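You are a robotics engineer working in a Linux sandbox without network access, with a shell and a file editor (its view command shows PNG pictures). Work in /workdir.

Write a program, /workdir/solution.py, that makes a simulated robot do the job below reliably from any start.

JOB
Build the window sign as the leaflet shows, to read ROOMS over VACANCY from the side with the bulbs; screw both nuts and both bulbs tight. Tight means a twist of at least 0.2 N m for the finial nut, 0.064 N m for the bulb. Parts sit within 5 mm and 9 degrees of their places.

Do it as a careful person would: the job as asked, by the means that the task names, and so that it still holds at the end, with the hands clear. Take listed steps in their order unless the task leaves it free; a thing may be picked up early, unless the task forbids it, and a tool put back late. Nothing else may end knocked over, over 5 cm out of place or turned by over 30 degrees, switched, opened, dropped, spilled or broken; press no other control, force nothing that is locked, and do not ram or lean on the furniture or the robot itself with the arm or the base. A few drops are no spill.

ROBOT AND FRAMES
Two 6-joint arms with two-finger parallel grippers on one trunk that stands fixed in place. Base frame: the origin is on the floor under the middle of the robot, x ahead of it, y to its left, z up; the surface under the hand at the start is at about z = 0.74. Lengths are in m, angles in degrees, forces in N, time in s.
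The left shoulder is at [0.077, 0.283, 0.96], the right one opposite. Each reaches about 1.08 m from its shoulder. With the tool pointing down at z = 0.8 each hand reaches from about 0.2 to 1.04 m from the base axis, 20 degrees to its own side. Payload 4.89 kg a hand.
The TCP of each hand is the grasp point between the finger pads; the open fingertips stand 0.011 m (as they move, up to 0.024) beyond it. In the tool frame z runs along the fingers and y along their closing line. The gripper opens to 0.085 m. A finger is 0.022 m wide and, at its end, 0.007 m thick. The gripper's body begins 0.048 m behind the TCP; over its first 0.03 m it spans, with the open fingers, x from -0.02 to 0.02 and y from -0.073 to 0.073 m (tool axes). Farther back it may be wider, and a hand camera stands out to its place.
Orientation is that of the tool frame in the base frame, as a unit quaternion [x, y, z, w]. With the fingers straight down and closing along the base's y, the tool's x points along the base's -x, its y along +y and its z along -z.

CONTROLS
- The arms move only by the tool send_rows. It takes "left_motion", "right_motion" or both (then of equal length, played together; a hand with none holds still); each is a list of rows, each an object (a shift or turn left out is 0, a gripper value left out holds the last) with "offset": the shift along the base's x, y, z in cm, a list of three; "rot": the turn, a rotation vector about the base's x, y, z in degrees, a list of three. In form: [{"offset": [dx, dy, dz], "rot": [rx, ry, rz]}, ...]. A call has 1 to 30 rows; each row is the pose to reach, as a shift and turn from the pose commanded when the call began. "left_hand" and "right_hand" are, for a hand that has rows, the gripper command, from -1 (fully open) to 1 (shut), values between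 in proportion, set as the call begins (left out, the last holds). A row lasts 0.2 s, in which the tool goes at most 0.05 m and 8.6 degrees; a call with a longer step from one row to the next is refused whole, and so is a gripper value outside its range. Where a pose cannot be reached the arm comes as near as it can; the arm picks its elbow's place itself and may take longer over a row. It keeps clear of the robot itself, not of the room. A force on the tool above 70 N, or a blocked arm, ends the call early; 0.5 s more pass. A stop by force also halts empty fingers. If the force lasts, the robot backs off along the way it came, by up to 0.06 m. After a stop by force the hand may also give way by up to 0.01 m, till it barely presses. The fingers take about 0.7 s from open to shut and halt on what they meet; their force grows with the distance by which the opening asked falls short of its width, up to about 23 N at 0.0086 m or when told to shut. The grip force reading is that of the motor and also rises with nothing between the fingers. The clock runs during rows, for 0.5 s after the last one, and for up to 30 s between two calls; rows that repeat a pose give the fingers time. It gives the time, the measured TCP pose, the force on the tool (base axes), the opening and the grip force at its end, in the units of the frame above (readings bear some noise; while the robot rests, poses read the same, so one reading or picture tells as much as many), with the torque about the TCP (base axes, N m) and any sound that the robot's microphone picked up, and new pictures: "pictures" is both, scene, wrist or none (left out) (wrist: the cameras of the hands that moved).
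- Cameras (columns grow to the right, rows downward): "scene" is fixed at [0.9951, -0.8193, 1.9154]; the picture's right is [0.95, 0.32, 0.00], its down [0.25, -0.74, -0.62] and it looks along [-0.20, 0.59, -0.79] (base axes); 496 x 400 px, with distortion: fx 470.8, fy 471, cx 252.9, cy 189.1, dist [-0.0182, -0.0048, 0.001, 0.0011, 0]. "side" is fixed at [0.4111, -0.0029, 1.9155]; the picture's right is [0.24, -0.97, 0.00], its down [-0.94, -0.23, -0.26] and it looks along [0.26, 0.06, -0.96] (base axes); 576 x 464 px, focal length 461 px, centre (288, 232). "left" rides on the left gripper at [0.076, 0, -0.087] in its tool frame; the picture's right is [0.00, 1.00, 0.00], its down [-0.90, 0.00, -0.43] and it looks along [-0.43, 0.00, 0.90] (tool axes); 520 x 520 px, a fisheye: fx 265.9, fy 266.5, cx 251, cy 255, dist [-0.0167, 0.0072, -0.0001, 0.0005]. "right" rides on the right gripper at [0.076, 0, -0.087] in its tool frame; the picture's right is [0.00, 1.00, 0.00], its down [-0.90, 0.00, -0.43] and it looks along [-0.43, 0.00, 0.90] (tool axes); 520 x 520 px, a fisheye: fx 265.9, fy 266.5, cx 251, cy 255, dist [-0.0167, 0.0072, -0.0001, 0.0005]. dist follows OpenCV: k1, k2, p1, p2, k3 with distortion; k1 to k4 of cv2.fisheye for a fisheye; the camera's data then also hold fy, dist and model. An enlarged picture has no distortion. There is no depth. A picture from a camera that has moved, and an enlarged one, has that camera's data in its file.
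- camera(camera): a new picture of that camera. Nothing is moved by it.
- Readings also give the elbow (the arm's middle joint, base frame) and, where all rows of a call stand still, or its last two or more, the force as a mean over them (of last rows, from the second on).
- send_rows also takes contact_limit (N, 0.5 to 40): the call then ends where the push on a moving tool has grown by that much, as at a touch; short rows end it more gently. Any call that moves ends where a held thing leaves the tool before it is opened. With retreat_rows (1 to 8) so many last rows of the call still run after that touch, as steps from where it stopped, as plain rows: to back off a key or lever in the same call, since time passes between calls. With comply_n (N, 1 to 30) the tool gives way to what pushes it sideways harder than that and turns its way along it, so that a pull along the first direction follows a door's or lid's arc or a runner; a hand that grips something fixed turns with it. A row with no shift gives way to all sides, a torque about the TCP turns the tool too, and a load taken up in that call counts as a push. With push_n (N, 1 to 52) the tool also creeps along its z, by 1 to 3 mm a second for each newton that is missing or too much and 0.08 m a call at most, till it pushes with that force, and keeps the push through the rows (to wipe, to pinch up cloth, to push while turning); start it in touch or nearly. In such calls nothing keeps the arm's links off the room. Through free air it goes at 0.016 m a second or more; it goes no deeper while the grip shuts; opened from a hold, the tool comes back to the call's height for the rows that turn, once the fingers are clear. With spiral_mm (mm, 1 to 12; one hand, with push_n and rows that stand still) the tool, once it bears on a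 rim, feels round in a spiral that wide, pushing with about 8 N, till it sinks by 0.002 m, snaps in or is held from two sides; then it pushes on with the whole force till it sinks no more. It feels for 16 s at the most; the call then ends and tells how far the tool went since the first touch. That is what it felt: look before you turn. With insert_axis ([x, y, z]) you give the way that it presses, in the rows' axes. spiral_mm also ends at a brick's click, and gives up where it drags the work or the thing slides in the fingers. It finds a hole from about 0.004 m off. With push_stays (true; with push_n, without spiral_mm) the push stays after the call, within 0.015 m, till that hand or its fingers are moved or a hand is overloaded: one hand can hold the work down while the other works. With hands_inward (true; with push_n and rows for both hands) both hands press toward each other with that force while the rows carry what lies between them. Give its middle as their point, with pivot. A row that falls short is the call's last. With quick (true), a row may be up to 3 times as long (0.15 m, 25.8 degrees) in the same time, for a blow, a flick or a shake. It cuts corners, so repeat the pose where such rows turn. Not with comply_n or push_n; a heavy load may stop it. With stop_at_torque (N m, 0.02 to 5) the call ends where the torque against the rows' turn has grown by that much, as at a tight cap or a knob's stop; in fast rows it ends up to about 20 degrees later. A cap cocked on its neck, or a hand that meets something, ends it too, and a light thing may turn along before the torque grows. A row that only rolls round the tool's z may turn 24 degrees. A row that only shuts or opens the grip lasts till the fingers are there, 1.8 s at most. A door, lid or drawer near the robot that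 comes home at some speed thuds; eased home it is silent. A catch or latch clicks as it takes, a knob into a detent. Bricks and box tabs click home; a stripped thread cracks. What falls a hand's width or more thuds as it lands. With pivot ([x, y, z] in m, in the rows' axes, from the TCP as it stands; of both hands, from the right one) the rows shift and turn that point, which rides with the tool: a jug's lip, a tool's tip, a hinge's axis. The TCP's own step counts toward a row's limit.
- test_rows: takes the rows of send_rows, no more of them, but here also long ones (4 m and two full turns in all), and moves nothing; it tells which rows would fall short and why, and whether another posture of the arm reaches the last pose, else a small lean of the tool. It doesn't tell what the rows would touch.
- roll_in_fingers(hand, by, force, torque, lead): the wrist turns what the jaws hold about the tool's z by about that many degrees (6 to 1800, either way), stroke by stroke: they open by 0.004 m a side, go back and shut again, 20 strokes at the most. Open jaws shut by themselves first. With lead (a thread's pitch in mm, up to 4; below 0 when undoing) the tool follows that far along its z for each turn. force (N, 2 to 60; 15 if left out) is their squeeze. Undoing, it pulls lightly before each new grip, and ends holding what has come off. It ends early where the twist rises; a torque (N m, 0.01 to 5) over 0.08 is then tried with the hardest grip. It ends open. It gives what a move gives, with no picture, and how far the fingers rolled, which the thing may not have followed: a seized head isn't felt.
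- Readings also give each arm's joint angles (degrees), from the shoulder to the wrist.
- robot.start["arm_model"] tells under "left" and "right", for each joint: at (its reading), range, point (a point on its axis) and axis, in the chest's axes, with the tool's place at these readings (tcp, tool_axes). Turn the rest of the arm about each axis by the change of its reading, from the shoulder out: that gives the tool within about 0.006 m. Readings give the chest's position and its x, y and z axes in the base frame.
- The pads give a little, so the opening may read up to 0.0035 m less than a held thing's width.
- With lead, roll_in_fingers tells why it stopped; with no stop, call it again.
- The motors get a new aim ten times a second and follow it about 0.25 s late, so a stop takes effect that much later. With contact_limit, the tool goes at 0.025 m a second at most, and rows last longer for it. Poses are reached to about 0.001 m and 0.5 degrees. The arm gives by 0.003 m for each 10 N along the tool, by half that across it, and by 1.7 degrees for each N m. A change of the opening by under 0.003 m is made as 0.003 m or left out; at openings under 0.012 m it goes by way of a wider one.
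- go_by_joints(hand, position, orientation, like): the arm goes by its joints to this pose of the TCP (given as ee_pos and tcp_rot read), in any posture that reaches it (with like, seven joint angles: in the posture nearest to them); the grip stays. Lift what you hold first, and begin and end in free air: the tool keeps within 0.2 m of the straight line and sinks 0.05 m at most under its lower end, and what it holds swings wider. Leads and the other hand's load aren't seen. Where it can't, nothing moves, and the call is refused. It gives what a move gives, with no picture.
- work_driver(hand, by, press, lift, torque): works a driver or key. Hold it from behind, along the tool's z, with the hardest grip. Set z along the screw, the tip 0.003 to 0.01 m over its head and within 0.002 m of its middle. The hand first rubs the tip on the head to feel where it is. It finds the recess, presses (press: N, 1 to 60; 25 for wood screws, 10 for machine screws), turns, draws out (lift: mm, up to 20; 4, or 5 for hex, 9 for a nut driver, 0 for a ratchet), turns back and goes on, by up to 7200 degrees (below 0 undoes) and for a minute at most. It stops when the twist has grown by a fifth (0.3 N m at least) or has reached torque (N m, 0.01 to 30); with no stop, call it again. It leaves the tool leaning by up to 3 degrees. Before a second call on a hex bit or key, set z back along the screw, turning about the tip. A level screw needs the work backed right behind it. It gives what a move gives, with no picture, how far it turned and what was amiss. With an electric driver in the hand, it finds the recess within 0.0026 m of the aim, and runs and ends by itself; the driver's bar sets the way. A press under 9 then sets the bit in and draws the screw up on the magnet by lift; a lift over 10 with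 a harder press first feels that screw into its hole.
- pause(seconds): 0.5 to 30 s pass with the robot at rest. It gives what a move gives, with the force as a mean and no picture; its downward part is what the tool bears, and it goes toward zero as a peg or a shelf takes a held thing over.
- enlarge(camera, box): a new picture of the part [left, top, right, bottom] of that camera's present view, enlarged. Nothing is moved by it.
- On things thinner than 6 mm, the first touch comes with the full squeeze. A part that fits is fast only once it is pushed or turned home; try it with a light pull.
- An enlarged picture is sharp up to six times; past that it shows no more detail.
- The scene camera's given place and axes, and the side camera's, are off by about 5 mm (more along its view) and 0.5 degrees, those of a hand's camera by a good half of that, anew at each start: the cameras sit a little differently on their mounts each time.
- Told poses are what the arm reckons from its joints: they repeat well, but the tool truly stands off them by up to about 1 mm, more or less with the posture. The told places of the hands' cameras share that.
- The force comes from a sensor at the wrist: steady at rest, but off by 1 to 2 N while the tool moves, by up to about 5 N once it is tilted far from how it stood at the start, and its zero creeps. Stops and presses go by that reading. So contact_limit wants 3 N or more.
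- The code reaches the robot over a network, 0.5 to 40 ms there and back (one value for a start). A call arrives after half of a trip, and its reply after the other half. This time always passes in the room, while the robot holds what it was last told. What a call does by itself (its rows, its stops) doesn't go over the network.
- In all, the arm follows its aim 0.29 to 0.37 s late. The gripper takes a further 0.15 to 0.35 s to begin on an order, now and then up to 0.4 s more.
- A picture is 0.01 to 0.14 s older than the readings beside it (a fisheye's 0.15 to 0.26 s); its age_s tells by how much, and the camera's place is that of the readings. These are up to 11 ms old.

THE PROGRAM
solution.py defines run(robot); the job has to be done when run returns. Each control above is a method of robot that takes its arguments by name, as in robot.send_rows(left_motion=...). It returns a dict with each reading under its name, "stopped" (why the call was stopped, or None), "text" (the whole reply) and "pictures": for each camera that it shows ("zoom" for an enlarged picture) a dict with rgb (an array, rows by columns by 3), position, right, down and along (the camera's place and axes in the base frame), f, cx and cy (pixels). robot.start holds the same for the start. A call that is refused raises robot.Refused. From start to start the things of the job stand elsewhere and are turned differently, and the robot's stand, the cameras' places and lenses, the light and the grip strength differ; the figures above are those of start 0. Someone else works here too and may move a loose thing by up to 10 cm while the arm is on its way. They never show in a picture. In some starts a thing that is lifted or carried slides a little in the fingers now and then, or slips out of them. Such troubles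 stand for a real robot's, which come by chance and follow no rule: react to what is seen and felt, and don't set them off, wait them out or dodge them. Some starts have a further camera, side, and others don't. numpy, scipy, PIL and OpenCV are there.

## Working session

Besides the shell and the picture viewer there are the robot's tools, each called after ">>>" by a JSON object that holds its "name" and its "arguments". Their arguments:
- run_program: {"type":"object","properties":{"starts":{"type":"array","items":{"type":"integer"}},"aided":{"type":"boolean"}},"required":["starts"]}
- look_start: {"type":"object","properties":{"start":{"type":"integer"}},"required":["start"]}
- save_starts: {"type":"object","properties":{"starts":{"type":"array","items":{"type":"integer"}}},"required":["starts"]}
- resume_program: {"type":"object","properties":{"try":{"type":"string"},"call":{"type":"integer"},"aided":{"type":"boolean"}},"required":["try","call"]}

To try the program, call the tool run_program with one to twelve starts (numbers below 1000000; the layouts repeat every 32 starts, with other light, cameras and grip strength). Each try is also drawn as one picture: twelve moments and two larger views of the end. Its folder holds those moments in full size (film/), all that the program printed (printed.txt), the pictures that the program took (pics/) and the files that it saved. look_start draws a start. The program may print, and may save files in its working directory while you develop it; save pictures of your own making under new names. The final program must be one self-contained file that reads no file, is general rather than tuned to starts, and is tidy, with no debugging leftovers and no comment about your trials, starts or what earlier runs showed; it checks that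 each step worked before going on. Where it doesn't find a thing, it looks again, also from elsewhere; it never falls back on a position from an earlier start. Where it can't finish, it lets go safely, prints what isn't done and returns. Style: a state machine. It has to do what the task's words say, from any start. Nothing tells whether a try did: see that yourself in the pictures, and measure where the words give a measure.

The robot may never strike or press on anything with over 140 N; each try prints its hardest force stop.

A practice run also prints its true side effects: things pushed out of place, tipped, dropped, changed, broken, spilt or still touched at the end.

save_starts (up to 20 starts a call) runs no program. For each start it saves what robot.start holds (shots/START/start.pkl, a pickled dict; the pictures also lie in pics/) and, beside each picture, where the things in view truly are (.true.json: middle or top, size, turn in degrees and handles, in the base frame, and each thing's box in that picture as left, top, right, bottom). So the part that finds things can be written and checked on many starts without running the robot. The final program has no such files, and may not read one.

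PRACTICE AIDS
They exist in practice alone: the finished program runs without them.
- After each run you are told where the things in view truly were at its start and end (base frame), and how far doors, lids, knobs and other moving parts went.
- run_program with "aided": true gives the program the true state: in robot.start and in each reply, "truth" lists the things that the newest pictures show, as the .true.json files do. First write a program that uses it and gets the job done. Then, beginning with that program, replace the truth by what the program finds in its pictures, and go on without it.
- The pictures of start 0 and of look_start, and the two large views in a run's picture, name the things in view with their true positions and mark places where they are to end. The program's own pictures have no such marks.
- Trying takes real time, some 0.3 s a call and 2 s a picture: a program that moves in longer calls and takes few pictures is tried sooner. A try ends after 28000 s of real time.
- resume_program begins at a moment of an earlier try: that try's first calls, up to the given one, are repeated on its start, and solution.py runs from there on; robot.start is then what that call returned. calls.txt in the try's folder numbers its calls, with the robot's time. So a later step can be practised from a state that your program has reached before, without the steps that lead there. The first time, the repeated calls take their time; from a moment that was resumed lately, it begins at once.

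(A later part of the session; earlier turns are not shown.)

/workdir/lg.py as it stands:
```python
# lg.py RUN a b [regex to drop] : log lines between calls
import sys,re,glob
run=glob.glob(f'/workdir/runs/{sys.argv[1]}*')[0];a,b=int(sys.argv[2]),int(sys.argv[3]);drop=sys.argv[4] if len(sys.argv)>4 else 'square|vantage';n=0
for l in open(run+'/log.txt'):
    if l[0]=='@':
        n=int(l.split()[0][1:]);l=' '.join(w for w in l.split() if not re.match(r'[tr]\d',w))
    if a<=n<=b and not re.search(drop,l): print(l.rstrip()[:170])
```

>>> {"name": "run_program", "arguments": {"starts": [192,193,194,195,196,197,198,199]}}

```text
start 192: the program ran to its end; ended at 2080 s after 824 calls; force stops 0; side effects: none; picture: runs/037_start192/film.png
truly, at the start (base frame, m): sign foot middle [0.77, 0.009, 0.803], turned -91.0 degrees; letter v tile middle [0.889, 0.152, 0.772], turned -180.0 degrees; letter a tile middle [0.652, 0.193, 0.772], turned -178.0 degrees; letter c tile middle [0.547, 0.409, 0.772], turned -43.0 degrees; letter a tile middle [0.898, 0.071, 0.772], turned 47.0 degrees; letter n tile middle [0.694, 0.534, 0.772], turned 112.0 degrees; letter c tile middle [0.691, 0.332, 0.772], turned 15.0 degrees; letter y tile middle [0.893, 0.348, 0.772], turned 38.0 degrees; top rail middle [0.531, -0.043, 0.75], turned -86.0 degrees; rooms board middle [0.846, -0.365, 0.786], turned -71.0 degrees; pillar middle [0.892, 0.019, 0.773], turned -93.0 degrees; pillar middle [0.676, 0.075, 0.773], turned -4.0 degrees; finial nut middle [0.873, -0.076, 0.754], turned 146.0 degrees; bulb middle [0.637, -0.055, 0.752], turned 144.0 degrees; finial nut middle [0.929, -0.144, 0.754], turned 90.0 degrees; bulb middle [0.648, -0.243, 0.752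], turned -174.0 degrees
truly, at the end (base frame, m): sign foot middle [0.771, 0.008, 0.803], turned -91.0 degrees; letter v tile middle [0.793, 0.143, 0.8], turned -91.0 degrees; letter a tile middle [0.79, 0.008, 0.8], turned -91.0 degrees; letter c tile middle [0.791, 0.053, 0.8], turned -91.0 degrees; letter a tile middle [0.792, 0.097, 0.8], turned -91.0 degrees; letter n tile middle [0.789, -0.037, 0.8], turned -91.0 degrees; letter c tile middle [0.788, -0.082, 0.8], turned -91.0 degrees; letter y tile middle [0.787, -0.127, 0.8], turned -91.0 degrees; top rail middle [0.79, 0.009, 0.844], turned -91.0 degrees; rooms board middle [0.79, 0.009, 0.883], turned -91.0 degrees; pillar middle [0.786, -0.174, 0.801], turned 96.0 degrees; pillar middle [0.795, 0.189, 0.801], turned -67.0 degrees; finial nut middle [0.786, -0.174, 0.868], turned -7.0 degrees; bulb middle [0.734, -0.173, 0.794], turned 96.0 degrees; finial nut middle [0.795, 0.19, 0.868], turned 124.0 degrees; bulb middle [0.743, 0.191, 0.794], turned -178.0 degrees
[618] pick: the nut is not where it was
[824] The sign is built.
real 1714 calls 824 pics 238

start 193: the program ran to its end; ended at 1888 s after 726 calls; force stops 0; side effects: none; picture: runs/037_start193/film.png
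truly, at the start (base frame, m): sign foot middle [0.735, 0.077, 0.803], turned -89.0 degrees; letter v tile middle [0.858, 0.446, 0.772], turned 94.0 degrees; letter a tile middle [0.912, 0.205, 0.772], turned -165.0 degrees; letter c tile middle [0.763, 0.54, 0.772], turned -171.0 degrees; letter a tile middle [0.686, 0.373, 0.772], turned -175.0 degrees; letter n tile middle [0.555, 0.302, 0.772], turned -110.0 degrees; letter c tile middle [0.506, 0.093, 0.772], turned -66.0 degrees; letter y tile middle [0.913, 0.481, 0.772], turned -78.0 degrees; top rail middle [0.603, 0.013, 0.75], turned -80.0 degrees; rooms board middle [0.885, -0.224, 0.786], turned -116.0 degrees; pillar middle [0.533, -0.344, 0.773], turned -147.0 degrees; pillar middle [0.702, -0.229, 0.773], turned -152.0 degrees; finial nut middle [0.537, -0.22, 0.754], turned 28.0 degrees; bulb middle [0.86, -0.412, 0.752], turned 91.0 degrees; finial nut middle [0.58, -0.295, 0.754], turned -173.0 degrees; bulb middle [0.789, -0.313, 0.752], turned 41.0 degrees
truly, at the end (base frame, m): sign foot middle [0.734, 0.077, 0.803], turned -89.0 degrees; letter v tile middle [0.75, 0.212, 0.8], turned -89.0 degrees; letter a tile middle [0.754, 0.078, 0.8], turned -89.0 degrees; letter c tile middle [0.752, 0.123, 0.8], turned -89.0 degrees; letter a tile middle [0.751, 0.168, 0.8], turned -89.0 degrees; letter n tile middle [0.754, 0.033, 0.8], turned -89.0 degrees; letter c tile middle [0.755, -0.013, 0.8], turned -89.0 degrees; letter y tile middle [0.756, -0.058, 0.8], turned -89.0 degrees; top rail middle [0.754, 0.077, 0.844], turned -89.0 degrees; rooms board middle [0.754, 0.077, 0.883], turned -89.0 degrees; pillar middle [0.757, -0.105, 0.801], turned -50.0 degrees; pillar middle [0.75,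 0.26, 0.801], turned -159.0 degrees; finial nut middle [0.758, -0.105, 0.868], turned 55.0 degrees; bulb middle [0.698, 0.258, 0.794], turned -164.0 degrees; finial nut middle [0.75, 0.259, 0.868], turned -144.0 degrees; bulb middle [0.706, -0.106, 0.794], turned -146.0 degrees
[726] The sign is built.
real 1619 calls 726 pics 217

start 194: the program ran to its end; ended at 1976 s after 750 calls; force stops 0; side effects: none; picture: runs/037_start194/film.png
truly, at the start (base frame, m): sign foot middle [0.66, -0.082, 0.803], turned 88.0 degrees; letter v tile middle [0.661, 0.315, 0.772], turned -165.0 degrees; letter a tile middle [0.766, 0.027, 0.772], turned 108.0 degrees; letter c tile middle [0.835, 0.299, 0.772], turned -176.0 degrees; letter a tile middle [0.87, 0.013, 0.772], turned 160.0 degrees; letter n tile middle [0.498, 0.331, 0.772], turned 7.0 degrees; letter c tile middle [0.499, 0.265, 0.772], turned -70.0 degrees; letter y tile middle [0.778, 0.159, 0.772], turned -1.0 degrees; top rail middle [0.541, -0.051, 0.75], turned -92.0 degrees; rooms board middle [0.814, -0.398, 0.786], turned -97.0 degrees; pillar middle [0.482, -0.26, 0.773], turned 117.0 degrees; pillar middle [0.598, -0.325, 0.773], turned -147.0 degrees; finial nut middle [0.478, -0.069, 0.754], turned 41.0 degrees; bulb middle [0.479, -0.425, 0.752], turned -136.0 degrees; finial nut middle [0.885, -0.127, 0.754], turned 71.0 degrees; bulb middle [0.54, -0.364, 0.752], turned 8.0 degrees
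truly, at the end (base frame, m): sign foot middle [0.659, -0.082, 0.803], turned 88.0 degrees; letter v tile middle [0.635, -0.217, 0.8], turned 88.0 degrees; letter a tile middle [0.637, -0.172, 0.8], turned 88.0 degrees; letter c tile middle [0.643, 0.008, 0.8], turned 88.0 degrees; letter a tile middle [0.64, -0.082, 0.8], turned 88.0 degrees; letter n tile middle [0.642, -0.036, 0.8], turned 88.0 degrees; letter c tile middle [0.639, -0.127, 0.8], turned 88.0 degrees; letter y tile middle [0.645, 0.054, 0.8], turned 88.0 degrees; top rail middle [0.639, -0.082, 0.844], turned -92.0 degrees; rooms board middle [0.64, -0.082, 0.883], turned 88.0 degrees; pillar middle [0.646, 0.1, 0.801], turned -166.0 degrees; pillar middle [0.633, -0.263, 0.801], turned -69.0 degrees; finial nut middle [0.646, 0.1, 0.868], turned 57.0 degrees; bulb middle [0.685, -0.265, 0.794], turned -74.0 degrees; finial nut middle [0.633, -0.264, 0.868], turned 51.0 degrees; bulb middle [0.698, 0.098, 0.794], turned 79.0 degrees
[532] pick: the nut is not where it was
[750] The sign is built.
real 1667 calls 750 pics 221

start 195: the program ran to its end; ended at 1962 s after 788 calls; force stops 0; side effects: none; picture: runs/037_start195/film.png
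truly, at the start (base frame, m): sign foot middle [0.793, -0.078, 0.803], turned -94.0 degrees; letter v tile middle [0.842, 0.404, 0.772], turned 125.0 degrees; letter a tile middle [0.69, 0.193, 0.772], turned -9.0 degrees; letter c tile middle [0.683, 0.24, 0.772], turned 157.0 degrees; letter a tile middle [0.963, 0.069, 0.772], turned -135.0 degrees; letter n tile middle [0.86, 0.317, 0.772], turned -90.0 degrees; letter c tile middle [0.899, 0.106, 0.772], turned 112.0 degrees; letter y tile middle [0.699, 0.354, 0.772], turned 164.0 degrees; top rail middle [0.541, -0.17, 0.75], turned 90.0 degrees; rooms board middle [0.822, -0.421, 0.786], turned -96.0 degrees; pillar middle [0.904, -0.369, 0.773], turned 158.0 degrees; pillar middle [0.609, -0.392, 0.773], turned -25.0 degrees; finial nut middle [0.659, -0.146, 0.754], turned -66.0 degrees; bulb middle [0.625, -0.212, 0.752], turned 106.0 degrees; finial nut middle [0.667, -0.01, 0.754], turned -58.0 degrees; bulb middle [0.716, -0.384, 0.752], turned -175.0 degrees
truly, at the end (base frame, m): sign foot middle [0.792, -0.078, 0.803], turned -95.0 degrees; letter v tile middle [0.822, 0.055, 0.8], turned -94.0 degrees; letter a tile middle [0.818, 0.01, 0.8], turned -94.0 degrees; letter c tile middle [0.815, -0.035, 0.8], turned -95.0 degrees; letter a tile middle [0.812, -0.08, 0.8], turned -95.0 degrees; letter n tile middle [0.808, -0.124, 0.8], turned -95.0 degrees; letter c tile middle [0.804, -0.17, 0.8], turned -95.0 degrees; letter y tile middle [0.801, -0.214, 0.8], turned -94.0 degrees; top rail middle [0.813, -0.079, 0.844], turned 85.0 degrees; rooms board middle [0.813, -0.079, 0.883], turned -95.0 degrees; pillar middle [0.828, 0.101, 0.801], turned 109.0 degrees; pillar middle [0.797,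 -0.261, 0.801], turned 76.0 degrees; finial nut middle [0.798, -0.261, 0.868], turned -96.0 degrees; bulb middle [0.746, -0.257, 0.794], turned 126.0 degrees; finial nut middle [0.827, 0.102, 0.868], turned -83.0 degrees; bulb middle [0.775, 0.106, 0.794], turned -65.0 degrees
[788] The sign is built.
real 1664 calls 788 pics 229

start 196: the program ran to its end; ended at 1873 s after 738 calls; force stops 0; side effects: none; picture: runs/037_start196/film.png
truly, at the start (base frame, m): sign foot middle [0.771, 0.01, 0.803], turned -90.0 degrees; letter v tile middle [0.878, 0.211, 0.772], turned 12.0 degrees; letter a tile middle [0.53, 0.308, 0.772], turned 162.0 degrees; letter c tile middle [0.671, 0.134, 0.772], turned 18.0 degrees; letter a tile middle [0.706, 0.524, 0.772], turned -18.0 degrees; letter n tile middle [0.627, 0.555, 0.772], turned -26.0 degrees; letter c tile middle [0.908, 0.441, 0.772], turned 163.0 degrees; letter y tile middle [0.603, 0.156, 0.772], turned -179.0 degrees; top rail middle [0.533, 0.049, 0.75], turned -87.0 degrees; rooms board middle [0.868, -0.347, 0.786], turned -104.0 degrees; pillar middle [0.524, -0.422, 0.773], turned 174.0 degrees; pillar middle [0.569, -0.252, 0.773], turned 135.0 degrees; finial nut middle [0.63, -0.301, 0.754], turned -46.0 degrees; bulb middle [0.712, -0.563, 0.752], turned 50.0 degrees; finial nut middle [0.578, -0.314, 0.754], turned 104.0 degrees; bulb middle [0.774, -0.287, 0.752], turned 148.0 degrees
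truly, at the end (base frame, m): sign foot middle [0.77, 0.01, 0.803], turned -90.0 degrees; letter v tile middle [0.79, 0.144, 0.8], turned -90.0 degrees; letter a tile middle [0.791, 0.1, 0.8], turned -90.0 degrees; letter c tile middle [0.789, -0.081, 0.8], turned -91.0 degrees; letter a tile middle [0.79, 0.01, 0.8], turned -91.0 degrees; letter n tile middle [0.789, -0.036, 0.8], turned -91.0 degrees; letter c tile middle [0.79, 0.056, 0.8], turned -90.0 degrees; letter y tile middle [0.789, -0.124, 0.8], turned -91.0 degrees; top rail middle [0.791, 0.01, 0.844], turned -91.0 degrees; rooms board middle [0.791, 0.01, 0.883], turned -91.0 degrees; pillar middle [0.788, -0.172, 0.801], turned -87.0 degrees; pillar middle [0.792, 0.192, 0.801], turned 86.0 degrees; finial nut middle [0.792, 0.192, 0.868], turned -83.0 degrees; bulb middle [0.737, -0.172, 0.794], turned 118.0 degrees; finial nut middle [0.789, -0.172, 0.868], turned 76.0 degrees; bulb middle [0.74, 0.192, 0.794], turned -118.0 degrees
[738] The sign is built.
real 1564 calls 738 pics 215

start 197: the program ran to its end; ended at 2204 s after 813 calls; force stops 0; side effects: none; picture: runs/037_start197/film.png
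truly, at the start (base frame, m): sign foot middle [0.768, 0.06, 0.803], turned -90.0 degrees; letter v tile middle [0.603, 0.257, 0.772], turned -87.0 degrees; letter a tile middle [0.639, 0.135, 0.772], turned -105.0 degrees; letter c tile middle [0.534, 0.414, 0.772], turned 137.0 degrees; letter a tile middle [0.918, 0.157, 0.772], turned -102.0 degrees; letter n tile middle [0.684, 0.538, 0.772], turned 158.0 degrees; letter c tile middle [0.868, 0.363, 0.772], turned 124.0 degrees; letter y tile middle [0.918, 0.225, 0.772], turned -180.0 degrees; top rail middle [0.535, -0.026, 0.75], turned 86.0 degrees; rooms board middle [0.881, -0.229, 0.786], turned -98.0 degrees; pillar middle [0.969, -0.347, 0.773], turned 63.0 degrees; pillar middle [0.915, -0.057, 0.773], turned 151.0 degrees; finial nut middle [0.632, -0.182, 0.754], turned 71.0 degrees; bulb middle [0.654, -0.426, 0.752], turned -103.0 degrees; finial nut middle [0.598, -0.445, 0.754], turned 4.0 degrees; bulb middle [0.617, -0.014, 0.752], turned -54.0 degrees
truly, at the end (base frame, m): sign foot middle [0.768, 0.06, 0.803], turned -90.0 degrees; letter v tile middle [0.786, 0.194, 0.8], turned -90.0 degrees; letter a tile middle [0.786, 0.06, 0.8], turned -90.0 degrees; letter c tile middle [0.787, 0.105, 0.8], turned -90.0 degrees; letter a tile middle [0.786, 0.149, 0.8], turned -90.0 degrees; letter n tile middle [0.787, 0.015, 0.8], turned -90.0 degrees; letter c tile middle [0.787, -0.03, 0.8], turned -90.0 degrees; letter y tile middle [0.787, -0.075, 0.8], turned -90.0 degrees; top rail middle [0.787, 0.06, 0.844], turned 90.0 degrees; rooms board middle [0.787, 0.061, 0.883], turned -90.0 degrees; pillar middle [0.787, 0.241, 0.801], turned 155.0 degrees; pillar middle [0.787, -0.122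, 0.801], turned -29.0 degrees; finial nut middle [0.787, 0.242, 0.868], turned 73.0 degrees; bulb middle [0.736, -0.122, 0.794], turned -141.0 degrees; finial nut middle [0.788, -0.122, 0.868], turned -8.0 degrees; bulb middle [0.735, 0.242, 0.794], turned -72.0 degrees
[496] approach: stopped in row 13 (right hand): the held thing left the tool; the commanded pose is now the measured one
[813] The sign is built.
real 1925 calls 813 pics 231

start 198: the program ran to its end; ended at 1942 s after 769 calls; force stops 0; side effects: none; picture: runs/037_start198/film.png
truly, at the start (base frame, m): sign foot middle [0.839, -0.058, 0.803], turned -93.0 degrees; letter v tile middle [0.727, 0.167, 0.772], turned 22.0 degrees; letter a tile middle [0.738, 0.043, 0.772], turned 127.0 degrees; letter c tile middle [0.596, 0.342, 0.772], turned 46.0 degrees; letter a tile middle [0.719, 0.443, 0.772], turned -120.0 degrees; letter n tile middle [0.747, 0.329, 0.772], turned 129.0 degrees; letter c tile middle [0.677, 0.045, 0.772], turned -85.0 degrees; letter y tile middle [0.582, 0.459, 0.772], turned 163.0 degrees; top rail middle [0.601, -0.09, 0.75], turned -91.0 degrees; rooms board middle [0.869, -0.43, 0.786], turned -86.0 degrees; pillar middle [0.668, -0.194, 0.773], turned -41.0 degrees; pillar middle [0.581, -0.385, 0.773], turned -116.0 degrees; finial nut middle [0.708, -0.313, 0.754], turned -136.0 degrees; bulb middle [0.615, -0.523, 0.752], turned -69.0 degrees; finial nut middle [1.041, -0.315, 0.754], turned -55.0 degrees; bulb middle [0.656, -0.38, 0.752], turned -153.0 degrees
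truly, at the end (base frame, m): sign foot middle [0.839, -0.058, 0.803], turned -93.0 degrees; letter v tile middle [0.864, 0.076, 0.8], turned -93.0 degrees; letter a tile middle [0.858, -0.058, 0.8], turned -92.0 degrees; letter c tile middle [0.861, -0.014, 0.8], turned -92.0 degrees; letter a tile middle [0.863, 0.031, 0.8], turned -93.0 degrees; letter n tile middle [0.856, -0.103, 0.8], turned -93.0 degrees; letter c tile middle [0.853, -0.148, 0.8], turned -93.0 degrees; letter y tile middle [0.852, -0.194, 0.8], turned -93.0 degrees; top rail middle [0.859, -0.058, 0.844], turned -93.0 degrees; rooms board middle [0.858, -0.058, 0.883], turned -93.0 degrees; pillar middle [0.867, 0.123, 0.801], turned -87.0 degrees; pillar middle [0.85, -0.24, 0.801], turned -31.0 degrees; finial nut middle [0.85, -0.241, 0.868], turned -148.0 degrees; bulb middle [0.816, 0.126, 0.794], turned -149.0 degrees; finial nut middle [0.868, 0.123, 0.868], turned -51.0 degrees; bulb middle [0.798, -0.238, 0.794], turned 116.0 degrees
[769] The sign is built.
real 1699 calls 769 pics 223

start 199: the program ran to its end; ended at 1952 s after 753 calls; force stops 0; side effects: none; picture: runs/037_start199/film.png
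truly, at the start (base frame, m): sign foot middle [0.822, -0.061, 0.803], turned -90.0 degrees; letter v tile middle [0.922, -0.039, 0.772], turned -52.0 degrees; letter a tile middle [0.942, 0.147, 0.772], turned 92.0 degrees; letter c tile middle [0.941, 0.255, 0.772], turned -2.0 degrees; letter a tile middle [1.018, 0.216, 0.772], turned 127.0 degrees; letter n tile middle [0.581, 0.276, 0.772], turned 34.0 degrees; letter c tile middle [0.705, 0.142, 0.772], turned 23.0 degrees; letter y tile middle [0.606, 0.458, 0.772], turned 104.0 degrees; top rail middle [0.609, -0.094, 0.75], turned -92.0 degrees; rooms board middle [0.839, -0.411, 0.786], turned -76.0 degrees; pillar middle [0.942, -0.327, 0.773], turned -117.0 degrees; pillar middle [0.937, -0.256, 0.773], turned -82.0 degrees; finial nut middle [0.71, -0.028, 0.754], turned -149.0 degrees; bulb middle [0.685, -0.506, 0.752], turned -173.0 degrees; finial nut middle [0.93, -0.197, 0.754], turned 18.0 degrees; bulb middle [0.674, -0.231, 0.752], turned -170.0 degrees
truly, at the end (base frame, m): sign foot middle [0.821, -0.061, 0.803], turned -90.0 degrees; letter v tile middle [0.841, 0.074, 0.8], turned -90.0 degrees; letter a tile middle [0.841, 0.028, 0.8], turned -90.0 degrees; letter c tile middle [0.84, -0.017, 0.8], turned -90.0 degrees; letter a tile middle [0.84, -0.062, 0.8], turned -90.0 degrees; letter n tile middle [0.841, -0.107, 0.8], turned -90.0 degrees; letter c tile middle [0.841, -0.152, 0.8], turned -91.0 degrees; letter y tile middle [0.841, -0.196, 0.8], turned -90.0 degrees; top rail middle [0.842, -0.061, 0.844], turned -90.0 degrees; rooms board middle [0.842, -0.061, 0.883], turned -90.0 degrees; pillar middle [0.842, 0.121, 0.801], turned -121.0 degrees; pillar middle [0.841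, -0.243, 0.801], turned 5.0 degrees; finial nut middle [0.841, -0.243, 0.868], turned 167.0 degrees; bulb middle [0.79, 0.121, 0.794], turned -121.0 degrees; finial nut middle [0.842, 0.121, 0.868], turned -74.0 degrees; bulb middle [0.789, -0.243, 0.794], turned 120.0 degrees
[753] The sign is built.
real 1577 calls 753 pics 216
```

```bash
cd /workdir && python sm.py 037 2>&1 | cut -c1-220 | head -60; ls runs/037_start197
```

```text
== 037_start192 @815 p234 t2059 r1702 check_sign board 
   @76 p28 insert bulb | lowered 4.70
        " | lowered 1.60
   @150 p42 insert bulb | lowered 1.51
   @464 p144 insert pillar | lowered 86.15
   @512 p159 insert rail | lowered 8.43
   @616 p180 pick nut | refit nut [928.6 -143.83 754.34] [-0.05 -0 -0.01] [0 -0 0.02] 0.01
        " | !! pick: the nut is not where it was
   @618 p181 recover nut | gone ((nut,[929 -144 754]))
   @725 p205 insert board | lowered 3.85
   @737 p208 deliver board | glance [1.08 0.3 0.75] [-0.02 1.87 -0.01] 0.98 30.73 2.13
   @749 p213 insert board | peck 1 [-0.32 -0.07 -18.37] [0.1 0.28 0.23]
        " | lowered 4.06
        " | regard [0.95 0.09 -0.94] [0.05 4.68 0.1] 0.72 0.93 7.90
   @761 p216 deliver board | glance [0.39 0.27 0.03] [-0.02 -1.94 -0] 0.99 30.70 2.98
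   @773 p221 insert board | peck 2 [-0.55 -2.67 -17.75] [-0.03 0.03 0.22]
        " | lowered 3.68
   @785 p224 deliver board | glance [0.46 0.17 -0.26] [-0.02 -2.24 -0.01] 0.97 30.78 2.93
   @797 p229 insert board | peck 3 [-0.5 2.41 -17] [0.07 0.03 0.2]
        " | lowered 5.62
== 037_start193 @714 p211 t1861 r1600 check_sign board 
   @358 p112 insert tile A | regard [0.04 0.05 4.66] [0.13 -1.08 -0.01] 0.77 0.97 13.50
   @361 p114 deliver tile A | glance [-0.87 -0.86 -1.2] [0 1.1 0] 0.92 31.49 0.60
   @433 p141 insert pillar | lowered 87.07
   @467 p152 insert pillar | lowered 86.21
== 037_start194 @737 p217 t1939 r1649 check_sign board 
   @132 p39 plan bulb | plan right None 72.11 pick (-88.99,[12.25 0.22 -0]) place [830.7 -210.99 753.72] (-30.00,[6.5 11.26 -0]) [-3.86 0 31.04]
   @163 p47 approach bulb | sight foot [1.22 3.64 -0.25] 0.09 0.85
   @530 p173 pick nut | refit nut [477.79 -68.18 754.3] [0 0 -0] [-0 -0 0.03] 0.00
        " | !! pick: the nut is not where it was
   @532 p174 recover nut | gone ((nut,[478 -68 754]))
== 037_start195 @779 p225 t1940 r1652 check_sign board 
   @147 p43 insert bulb | lowered 1.51
   @206 p53 pick tile C | regard [0.12 -1.14 -0.58] [-0.29 0.22 -0.04] 0.63 0.63 13.50
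   @272 p77 approach tile Y | regard [2.22 -0.07 -1.86] [-0.06 0.55 0.07] 0.69 0.89 13.50
   @275 p78 deliver tile Y | glance [-0.73 0.28 -1.96] [-0 -0.6 -0] 0.71 30.93 0.12
   @365 p113 plan tile | plan left None 47.84 pick (-158.20,[0 -0 0]) place [857 435 740] (-60.00,[0 -0 0]) [0 0 30]
   @387 p119 plan tile C | plan left None 59.03 pick (29.45,[-0 -0 0]) place [857 435 740] (60.00,[0 -0 0]) [0 0 36]
   @417 p127 approach tile C | regard [2.29 -0.04 -2.32] [-0.07 1.92 0.11] 0.70 0.96 13.50
   @420 p128 deliver tile C | glance [-1.43 1.12 -1.17] [-0.01 -1.74 -0] 0.94 30.91 0.08
   @520 p166 insert pillar | lowered 99.84
        " | lowered 87.64
        " | lowered 1.64
   @575 p181 insert rail | lowered 18.59
   @764 p220 insert board | lowered 4.57
== 037_start196 @729 p211 t1852 r1553 check_sign board 
   @227 p64 plan tile | plan left None 0.42 pick (0.68,[0 -0 0]) place [632 30 740] (-30.00,[0 -0 0]) [0 0 36]
   @377 p118 insert tile V | lowered 8.78
   @470 p151 insert pillar | lowered 86.11
   @517 p166 insert rail | lowered 9.74
   @708 p206 insert board | lowered 7.19
        " | lowered 2.39
== 037_start197 @804 p227 t2182 r1914 check_sign board 
   @204 p53 plan tile | plan left None 1.25 pick (-43.30,[0 -0 0]) place [632 -15 740] (-30.00,[0 -0 0]) [0 0 36]
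   @266 p74 insert tile V | lowered 8.47
   @419 p129 insert tile A | lowered 7.12
   @457 p140 insert pillar | lowered 98.10
        " | lowered 86.00
   @495 p149 approach pillar | SOUND (heard: thud)
        " | !! approach: stopped in row 13 (right hand): the held thing left the tool; the commanded pose is now the measured one
calls.txt
film
film.png
log.txt
ov0024refit.jpg
ov0025refit.jpg
ov0026regard.jpg
ov0027regard.jpg
ov0028sight.jpg
ov0029regard.jpg
ov0030regard.jpg
ov0030sight.jpg
ov0031regard.jpg
ov0033gauge.jpg
ov0034refit.jpg
ov0036gauge.jpg
ov0038refit.jpg
ov0039refit.jpg
ov0040regard.jpg
ov0041regard.jpg
ov0042sight.jpg
ov0043regard.jpg
ov0044regard.jpg
ov0044sight.jpg
ov0045regard.jpg
ov0047gauge.jpg
ov0048refit.jpg
ov0050gauge.jpg
ov0052refit.jpg
ov0053refit.jpg
ov0054refit.jpg
ov0055regard.jpg
ov0056regard.jpg
ov0059refit.jpg
ov0060refit.jpg
ov0061regard.jpg
ov0062regard.jpg
ov0063sight.jpg
ov0064regard.jpg
ov0065regard.jpg
ov0065sight.jpg
ov0066regard.jpg
ov0068gauge.jpg
ov0070refit.jpg
ov0071refit.jpg
ov0072regard.jpg
ov0073regard.jpg
ov0074sight.jpg
ov0075regard.jpg
ov0076regard.jpg
ov0076sight.jpg
ov0077regard.jpg
ov0079gauge.jpg
ov0081refit.jpg
ov0082refit.jpg
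ov0083regard.jpg
ov0084regard.jpg
ov0085sight.jpg
ov0086regard.jpg
ov0087regard.jpg
ov0087sight.jpg
ov0088regard.jpg
ov0090gauge.jpg
ov0092refit.jpg
ov0093refit.jpg
ov0094regard.jpg
ov0095regard.jpg
ov0096sight.jpg
ov0097regard.jpg
ov0098regard.jpg
ov0098sight.jpg
ov0099regard.jpg
ov0101gauge.jpg
ov0103refit.jpg
ov0104refit.jpg
ov0105regard.jpg
ov0106regard.jpg
ov0107sight.jpg
ov0108regard.jpg
ov0109regard.jpg
ov0109sight.jpg
ov0110regard.jpg
ov0112gauge.jpg
ov0114refit.jpg
ov0115refit.jpg
ov0116regard.jpg
ov0117regard.jpg
ov0118sight.jpg
ov0119regard.jpg
ov0120regard.jpg
ov0120sight.jpg
ov0121regard.jpg
ov0123gauge.jpg
ov0125refit.jpg
ov0126refit.jpg
ov0127regard.jpg
ov0128regard.jpg
ov0129sight.jpg
ov0130regard.jpg
ov0131regard.jpg
ov0131sight.jpg
ov0132regard.jpg
ov0134gauge.jpg
ov0136refit.jpg
ov0137refit.jpg
ov0138regard.jpg
ov0139regard.jpg
ov0140sight.jpg
ov0141regard.jpg
ov0142regard.jpg
ov0142sight.jpg
ov0143regard.jpg
ov0145gauge.jpg
ov0147refit.jpg
ov0148refit.jpg
ov0149regard.jpg
ov0158refit.jpg
ov0159refit.jpg
ov0160regard.jpg
ov0161regard.jpg
ov0164refit.jpg
ov0165refit.jpg
ov0166regard.jpg
ov0167regard.jpg
ov0168sight.jpg
ov0169regard.jpg
ov0170regard.jpg
ov0170sight.jpg
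ov0171regard.jpg
ov0173gauge.jpg
ov0175gauge.jpg
ov0177gauge.jpg
ov0179refit.jpg
ov0180refit.jpg
ov0181regard.jpg
ov0182regard.jpg
ov0183sight.jpg
ov0184regard.jpg
ov0185regard.jpg
ov0185sight.jpg
ov0186regard.jpg
ov0188gauge.jpg
ov0190refit.jpg
ov0191refit.jpg
ov0192regard.jpg
ov0193regard.jpg
ov0194sight.jpg
ov0195regard.jpg
ov0196regard.jpg
ov0196sight.jpg
ov0197regard.jpg
ov0199gauge.jpg
ov0200refit.jpg
ov0202gauge.jpg
ov0204refit.jpg
ov0205refit.jpg
ov0206regard.jpg
ov0207regard.jpg
ov0208sight.jpg
ov0209regard.jpg
ov0210regard.jpg
ov0210sight.jpg
ov0211regard.jpg
ov0213gauge.jpg
ov0214refit.jpg
ov0216gauge.jpg
ov0218refit.jpg
ov0219refit.jpg
ov0220regard.jpg
ov0221regard.jpg
ov0222sight.jpg
ov0223regard.jpg
ov0224regard.jpg
ov0224sight.jpg
ov0225regard.jpg
ov0227gauge.jpg
ov0229gauge.jpg
ov0231gauge.jpg
pics
printed.txt
solution.py
start.pkl
states.pkl
zooms.txt
```

View /workdir/runs/037_start197/film.png

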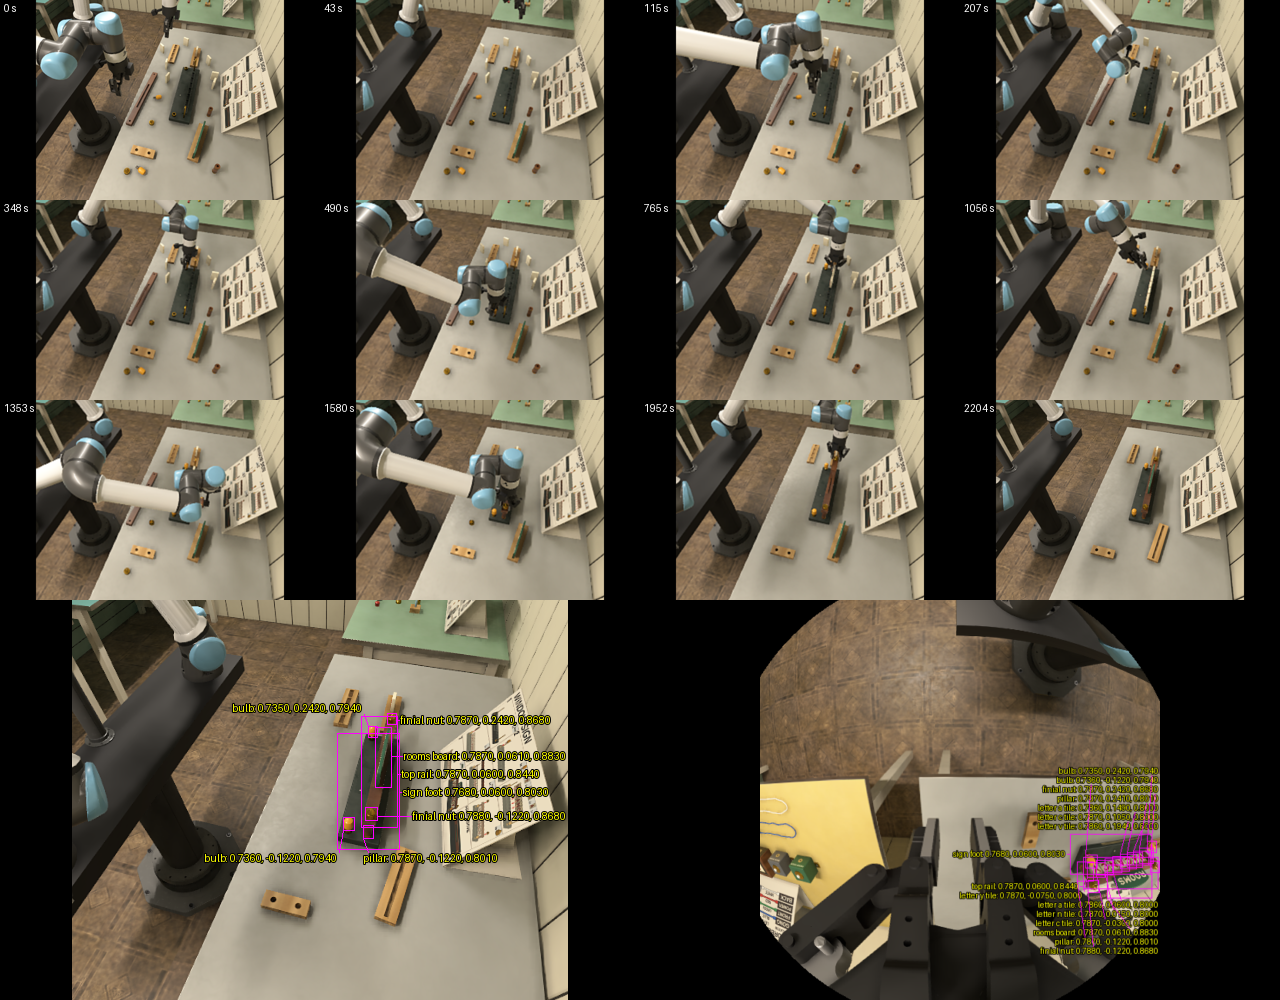

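```bash
cd /workdir && python lg.py 037_start192 712 824 2>&1 | cut -c1-190 | head -90; python sm.py 037 2>&1 | cut -c1-200 | tail -n +61 | head -40
```

```text
@712 p201 plan board
  plan right board 3.57 pick (-70.81,[-0 0 0]) place [790.9 7.88 844.75] (-91.35,[0.01 0.01 -0]) [0 0 46]
@712 p201 pick board
  refit board [845.44 -364.19 785.75] [0.63 0.05 -0.11] [-0 0 0] 0.98
  shut 7.90 [0 -0.2 0.3] 24.00
  regard [0.58 -0.24 0.35] [-0.03 -0.12 0.08] 0.95 0.95 7.90
@720 p203 deliver board
@720 p203 approach board
  regard [-0.08 -0.21 0.26] [-0.01 -0.08 0.03] 0.90 0.90 7.90
  sight rail [-0.97 2.58 -0.24] 0.05 0.89
@725 p205 insert board
  regard [0.22 0.14 0.29] [0.02 -0.13 -0.1] 0.95 0.95 7.90
  regard [-0.01 0.08 -0.02] [0.03 0.09 0.01] 0.95 0.95 7.90
  sight rail [-0.48 0.01 -0.13] -0.16 0.92
  peck 0 [-0.34 0.27 -17.55] [-0.01 -0.1 0.34]
  lowered 3.85 [-0.1 -1.71] [0.23 -0.11 -0.17] [-0.6 -0.9 -0.2] [0.01 -0.05 0.03]
  regard [0.1 0.02 -0.13] [0.02 0.14 0.01] 0.87 0.87 7.90
  height 5.70
@737 p208 deliver board
  regard [0.24 -0.06 0.01] [0.02 -0.02 0.03] 0.92 0.92 7.90
  glance [1.08 0.3 0.75] [-0.02 1.87 -0.01] 0.98 30.73 2.13
  regard [-0.76 -0.36 0.28] [-0.03 -0 0.1] 0.92 0.92 7.90
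@744 p211 approach board
  regard [-0.33 -0.02 0.41] [-0.03 -0.1 -0.1] 0.96 0.96 7.90
  sight rail [0.09 1.61 -0.14] -0.01 0.82
@749 p213 insert board
  regard [0.15 0.01 -0.01] [-0 -0.02 0.05] 0.95 0.95 7.90
  regard [-0 0.03 -0.12] [0.02 0.11 0.02] 0.95 0.95 7.90
  sight rail [0.12 0 -0.08] 0.04 0.87
  peck 1 [-0.32 -0.07 -18.37] [0.1 0.28 0.23]
  lowered 4.06 [0.82 -0.35] [0.37 0.11 0.07] [-0.4 -0.2 0.3] [0.04 0 0.02]
  regard [0.95 0.09 -0.94] [0.05 4.68 0.1] 0.72 0.93 7.90
  height 12.48
@761 p216 deliver board
  regard [0.12 -0.09 0.41] [-0.02 -0.25 -0.04] 0.92 0.92 7.90
  glance [0.39 0.27 0.03] [-0.02 -1.94 -0] 0.99 30.70 2.98
  regard [-0.69 -0.49 0.22] [-0.03 0 0.09] 0.93 0.93 7.90
@768 p219 approach board
  regard [-0.22 -0.07 0.42] [-0 -0.14 -0.09] 0.93 0.93 7.90
  sight rail [0.26 -2.15 -0.02] 0.03 0.87
@773 p221 insert board
  regard [-0.01 0.01 -0.13] [-0.02 -0.02 0.07] 0.96 0.96 7.90
  regard [0.02 0.01 -0.2] [0 0.05 0.03] 0.89 0.89 7.90
  sight rail [-0.14 -0.89 -0.05] 0.09 0.94
  peck 2 [-0.55 -2.67 -17.75] [-0.03 0.03 0.22]
  lowered 3.68 [-0.15 0.86] [-0.55 -0.14 0.1] [0.5 -0.3 0.6] [0.02 0.04 0]
  regard [0.15 0.09 -0.23] [0.01 0.02 0.13] 0.93 0.93 7.90
  height 4.39
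@785 p224 deliver board
  regard [0.12 -0.03 0.33] [-0.02 -0.22 -0.08] 0.88 0.88 7.90
  glance [0.46 0.17 -0.26] [-0.02 -2.24 -0.01] 0.97 30.78 2.93
  regard [-1.04 -0.54 0.33] [-0.06 -0 0.04] 0.85 0.85 7.90
@792 p227 approach board
  regard [-0.32 -0.15 0.41] [-0.05 -0.12 0.01] 0.96 0.96 7.90
  sight rail [0.26 -0.18 -0.13] -0.13 0.92
@797 p229 insert board
  regard [0.15 0.05 -0.06] [-0 0.01 0.03] 0.95 0.95 7.90
  regard [-0.01 -0.02 -0.17] [0.01 0.12 0.04] 0.94 0.94 7.90
  sight rail [-0.28 -0.01 -0.04] -0.09 0.95
  peck 3 [-0.5 2.41 -17] [0.07 0.03 0.2]
  lowered 5.62 [0.55 -0.17] [0.33 -0.08 0.08] [0 -0.1 -0.5] [0 0.01 -0.01]
  lowered 0.22 [0.55 -1.87] [-0.07 0.01 0.08] [-0.3 -0.3 -0.4] [0.01 0.04 -0.02]
  regard [-0.03 0 -0.05] [0.01 0.11 0.01] 0.79 0.79 7.90
  height 1.55
@812 p232 inspect board
  gauge board [-0.36 0.22 0.62] [-0.16 -0.05 0.25] 0.95
@815 p234 choose board
@815 p234 check_sign board
  gauge left bulb [-0.35 -0.93 1.9] [-0.17 0.29 0] 0.92
  gauge tile V [-1.19 -0.17 -1] [0.11 -0 0.08] 0.90
  gauge tile A [-0.28 -0.31 -1] [0.04 0.03 -0.04] 0.97
  gauge tile C [-0.44 0.19 -1] [0.01 -0.02 -0.03] 0.88
  gauge tile A [-0.96 0.56 0.35] [0.13 -0.42 0.07] 0.89
  gauge left pillar [-0.34 -0.17 -0.89] [-0.19 0.57 0] 0.87
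  gauge rail [-0.7 -1.33 0.98] [0.45 -0.02 0.14] 0.94
  gauge left nut [-0.69 -0.83 1.08] [0.6 0.17 0] 0.81
  gauge board [-0.28 0.31 1.54] [0.12 0.12 0.31] 0.92
  gauge right bulb [-0.25 0 -0.37] [-0.82 -0.49 -0] 0.86
  gauge tile N [-0.53 -0.14 -0.98] [0.14 0.21 0.05] 0.77
  gauge tile C [-0.38 -0.37 -0.99] [-0.07 0.14 0.06] 0.96
  gauge tile Y [-0.66 -0.15 -1] [0 -0.05 -0.14] 0.96
  gauge right pillar [-0.38 -0.06 -1.7] [-0.52 -0.41 -0] 0.88
  gauge right nut [-0.22 -0.05 -0.04] [0.91 1.06 0] 0.86
!! The sign is built.
   @496 p149 recover pillar | short of pillar (([873 3 773],0.29),([870 30 773],0.26),([577 -21 773],0.25))
   @523 p158 plan pillar | plan right None 96.71 pick (95.08,[30.03 2.67 -0]) place [632 -14.99 806] (90.00,[-60 0 0]) [1.73 0 45]
   @602 p183 insert rail | lowered 15.35
== 037_start198 @760 p219 t1920 r1686 check_sign board 
   @198 p53 plan tile | plan left None 0.92 pick (-17.08,[0 0 -0]) place [620 480 740] (30.00,[0 -0 0]) [0 0 36]
   @228 p61 approach tile Y | regard [2.01 -0.02 4.35] [0.05 11.88 -0.07] 0.77 0.88 13.60
   @231 p62 deliver tile Y | glance [-1.8 0.87 -4.17] [-0.01 -10.33 -0.01] 0.92 31.39 1.44
   @364 p110 approach tile V | regard [0.56 0.06 3.57] [0.13 0.01 -0.17] 0.72 0.97 13.60
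   @366 p111 deliver tile V | glance [-1.36 -0.22 -0.28] [0 0.72 0] 0.92 31.27 0.85
   @378 p116 insert tile V | lowered 9.93
   @508 p160 insert pillar | lowered 86.30
   @660 p200 insert nut | lowered 2.23
== 037_start199 @741 p210 t1927 r1564 check_sign board 
   @393 p119 plan tile | plan left None 27.98 pick (126.66,[-24.07 -17.91 0]) place [755 480 740] (30.00,[-15 25.98 0]) [-4 0 37.07]
   @490 p151 insert pillar | lowered 99.41
        " | lowered 87.31
        " | regard [-1.16 -0.11 2.55] [0.16 0.06 0.1] 0.52 0.82 20.90
   @725 p205 insert board | lowered 6.89
```

```bash
cd /workdir && sed -n 745,900p src/h_job.py
```

```text
        self.go(arm, shifted(arm.aim, (HOVER - 20) * Z), rest=2)

    def set_down(self):
        """Put the part on its clear spot, and look how it has come to rest."""
        arm, part = self.arm, self.part
        self.travel(arm, shifted(self.goal @ inverse(arm.grasp), HOVER * Z))
        self.regard(arm)
        if arm.slid:
            return self.deliver
        tool = self.goal @ inverse(arm.grasp)
        self.go(arm, shifted(tool, 12 * Z))
        arm.move(shifted(tool, -1 * Z), step=2, contact_limit=3)
        self.release(arm)
        part.pose, part.moves = self.goal, part.moves + 1
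        self.review(part.middle)
        return self.choose

    def over_seat(self, height):
        """The tool pose that holds the part so high over where it first meets its seat."""
        lift = height + ENTRY[self.seat.kind] - LOOSE.get(self.seat.kind, 0)
        return shifted(self.base(self.seat).pose @ self.goal @ inverse(self.arm.grasp), lift * Z)

    def approach(self):
        """Find the seat afresh with the hand turned as it will be there, and the part's place in the fingers."""
        arm, base = self.arm, self.base(self.seat)
        pose, end = self.vantage(arm, self.over_seat(0), base)
        dbg('  vantage', pose[:3, 3] - self.over_seat(0)[:3, 3])
        self.travel(arm, pose, within=np.inf)
        self.regard(arm)
        if arm.slid:
            return self.deliver
        self.sightings = [self.look(arm, end, 45)]
        self.sight(base, self.sightings)
        self.travel(arm, self.over_seat(20))
        return self.insert

    def insert(self):
        """Line the part up with its seat by sight, and lower it in gently."""
        arm, part, base = self.arm, self.part, self.base(self.seat)
        self.regard(arm)
        self.square(arm, self.over_seat(8), np.degrees(0.65 / part.shape.radius))
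        view = self.regard(arm, part.pose[:3, 3] + grid((-35, 35), (-35, 35), (-15,)))
        if arm.slid:
            return self.deliver
        self.sight(base, self.sightings + [view])
        along = unit(np.cross(arm.aim[:3, 1], Z))
        axes, entry = np.array([along, np.cross(Z, along)]), ENTRY[part.kind] - LOOSE.get(part.kind, 0)
        way = (base.pose @ self.goal)[:3, 3] - part.pose[:3, 3] + ATTEMPTS[self.attempts] @ axes
        way[:2] += INJECT if 'INJECT' in globals() else 0  # dev
        dbg('  peck', self.attempts, way, turn_of(part.pose @ inverse(base.pose @ self.goal)))
        self.lower(arm, shifted(arm.aim, way + 0.3 * Z), entry)
        self.regard(arm)
        underside = part.shape.hull[part.shape.hull[:, 2] < 2]
        height = (carry(part.pose, underside) - carry(base.pose @ self.goal, underside))[:, 2].max()
        dbg('  height', height)
        if height < np.clip(0.45 * entry, 2.6, 6):
            self.release(arm)
            return self.inspect
        self.go(arm, shifted(arm.aim, (entry + 20 - min(height, entry) / 2) * Z), step=5)
        self.attempts += 1
        self.doubt(arm)
        if self.attempts == len(ATTEMPTS):
            self.seat = self.goal = None
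            raise Setback(f'the {part.kind} does not go into its seat')
        return self.deliver

    def square(self, arm, tool, within):
        """Come to a pose, anew until the hand's yaw is within so much of it."""
        aim = tool
        for _ in range(7):
            self.go(arm, aim, rest=3)
            error = turn_of(arm.pose @ inverse(tool))[2]
            dbg('  square', error)
            if abs(error) < within:
                break
            aim = nudged(aim, np.r_[0, 0, 0, -0.4 * error * Z], aim[:3, 3])
            self.go(arm, nudged(aim, np.r_[4 * Z, 1.5 * Z], aim[:3, 3]))

    def lower(self, arm, bottom, entry):
        """Lower the load as far as it will go, feeling round for the way on wherever it catches."""
        self.go(arm, shifted(bottom, (entry + 2.5) * Z), rest=1)
        for _ in range(6):
            below = shifted(arm.aim, (bottom - arm.aim)[2, 3] * Z)
            arm.move(below, step=2 if entry < 40 else 4, rest=2, contact_limit=6)
            dbg('  lowered', arm.pose[2, 3] - bottom[2, 3], (arm.pose[:3, 3] - bottom[:3, 3])[:2], turn_of(arm.pose @ inverse(bottom)), arm.reading('force'), arm.reading('moment'))
            if arm.pose[2, 3] < bottom[2, 3] + 1.5 or not arm.holds or not self.feel(arm):
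                return

    @staticmethod
    def feel(arm):
        """Go round in small circles with a light push; tells whether the load sank."""
        start = arm.aim
        for radius, first in itertools.product((1.3, 2.3), (0, 180)):
            arm.follow([shifted(start, turn(bearing * Z) @ (radius, 0, -1.7)) for bearing in first + 45 * np.arange(5)])
            if arm.pose[2, 3] < start[2, 3] - 1.1:
                arm.move(shifted(arm.aim, (arm.pose - arm.aim)[:3, 3] * (1, 1, 0)))
                return True
        arm.move(start)
        return False

    def gauge(self, seat, part, views):
        """The part's pose from pictures of its seat, or None, and its height over its final place if it sits true."""
        shape, others = part.shape, self.cover(part)
        final = shifted(self.seat_pose(seat), -LOOSE.get(seat.kind, 0) * Z)
        guess = scan(shape, final, views, others, grid([0], [0], np.arange(-1, ENTRY[seat.kind] + 3, 0.7)), [0 * Z])
        fits = [fit(shape, one, views, others, (1, 1, 3, 3, 3, 1), (2.5, 1.5, 1, 0.7, 0.5)) for one in (guess, final)]
        if max(agreement for _, agreement in fits) < 0.6:
            fits.append(tumble(shape, fits[0][0], views, others))
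        pose, agreement = max(fits, key=lambda option: option[1])
        off = carry(inverse(final) @ pose, shape.hull) - shape.hull
        dbg('  gauge', str(seat), off.mean(0), turn_of(inverse(final) @ pose), agreement)
        dbg_view('gauge', views[-1], shape, pose, others)  # dev
        if agreement < 0.5:
            return None, np.inf
        true = length(off.mean(0)[:2]) < 4 and angle(pose[:3, 2], Z) < 6 and np.ptp(off[:, 2]) < 5
        return pose, off[:, 2].mean() if true else np.inf

    def examine_seat(self, seat, part):
        """Gauge a seat from where the hand is and from the front; in doubt, from further sides too."""
        hull, front = carry(self.seat_pose(seat), part.shape.hull), self.foot.pose[:3, 1]
        views = [self.look(self.arm, hull, 25)]
        for bearing in (20, -50, 80):
            toward = Z + 0.8 * turn(bearing * Z) @ front * np.sign(-front[0])
            views += self.views(hull, [toward], 230 + part.shape.radius, 30, [self.arm] if bearing == 20 else None)
            pose, height = self.gauge(seat, part, views)
            if height <= LOOSE.get(seat.kind, 0) + seat.play and len(views) > 1:
                break
        return pose, height

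    def lose(self, part, pose):
        """Note that a part is not in its seat, but at a pose or, with None, nobody knows where."""
        if part.seat:
            part.seat.part, part.seat.done, part.seat = None, False, None
        if pose is None:
            self.things.remove(part)
        else:
            part.pose = pose

    def inspect(self):
        """See that the part that was let go sits in its seat."""
        part, seat = self.part, self.seat
        pose, height = self.examine_seat(seat, part)
        if height > LOOSE.get(seat.kind, 0) + seat.play:
            self.lose(part, pose)
            raise Setback(f'the {seat} does not sit')
        part.pose = shifted(self.seat_pose(seat), (height - LOOSE[seat.kind]) * Z if seat.kind in THREADS else 0)
        part.seat, seat.part, seat.done, self.surveys = seat, part, seat.kind not in THREADS, 0
        return self.choose

    def tighten(self):
        """Screw the part in the seat down until it is tight."""
        seat, part, thread = self.seat, self.seat.part, THREADS[self.seat.kind]
        self.part = part
        station = self.station(seat, self.foot.pose)
        for things in (self.but(part), self.but(part, *self.movable())):
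            yaws, arm = max(((turning_room(arm, station, thread.width, Space(things)), arm) for arm in self.arms),
```

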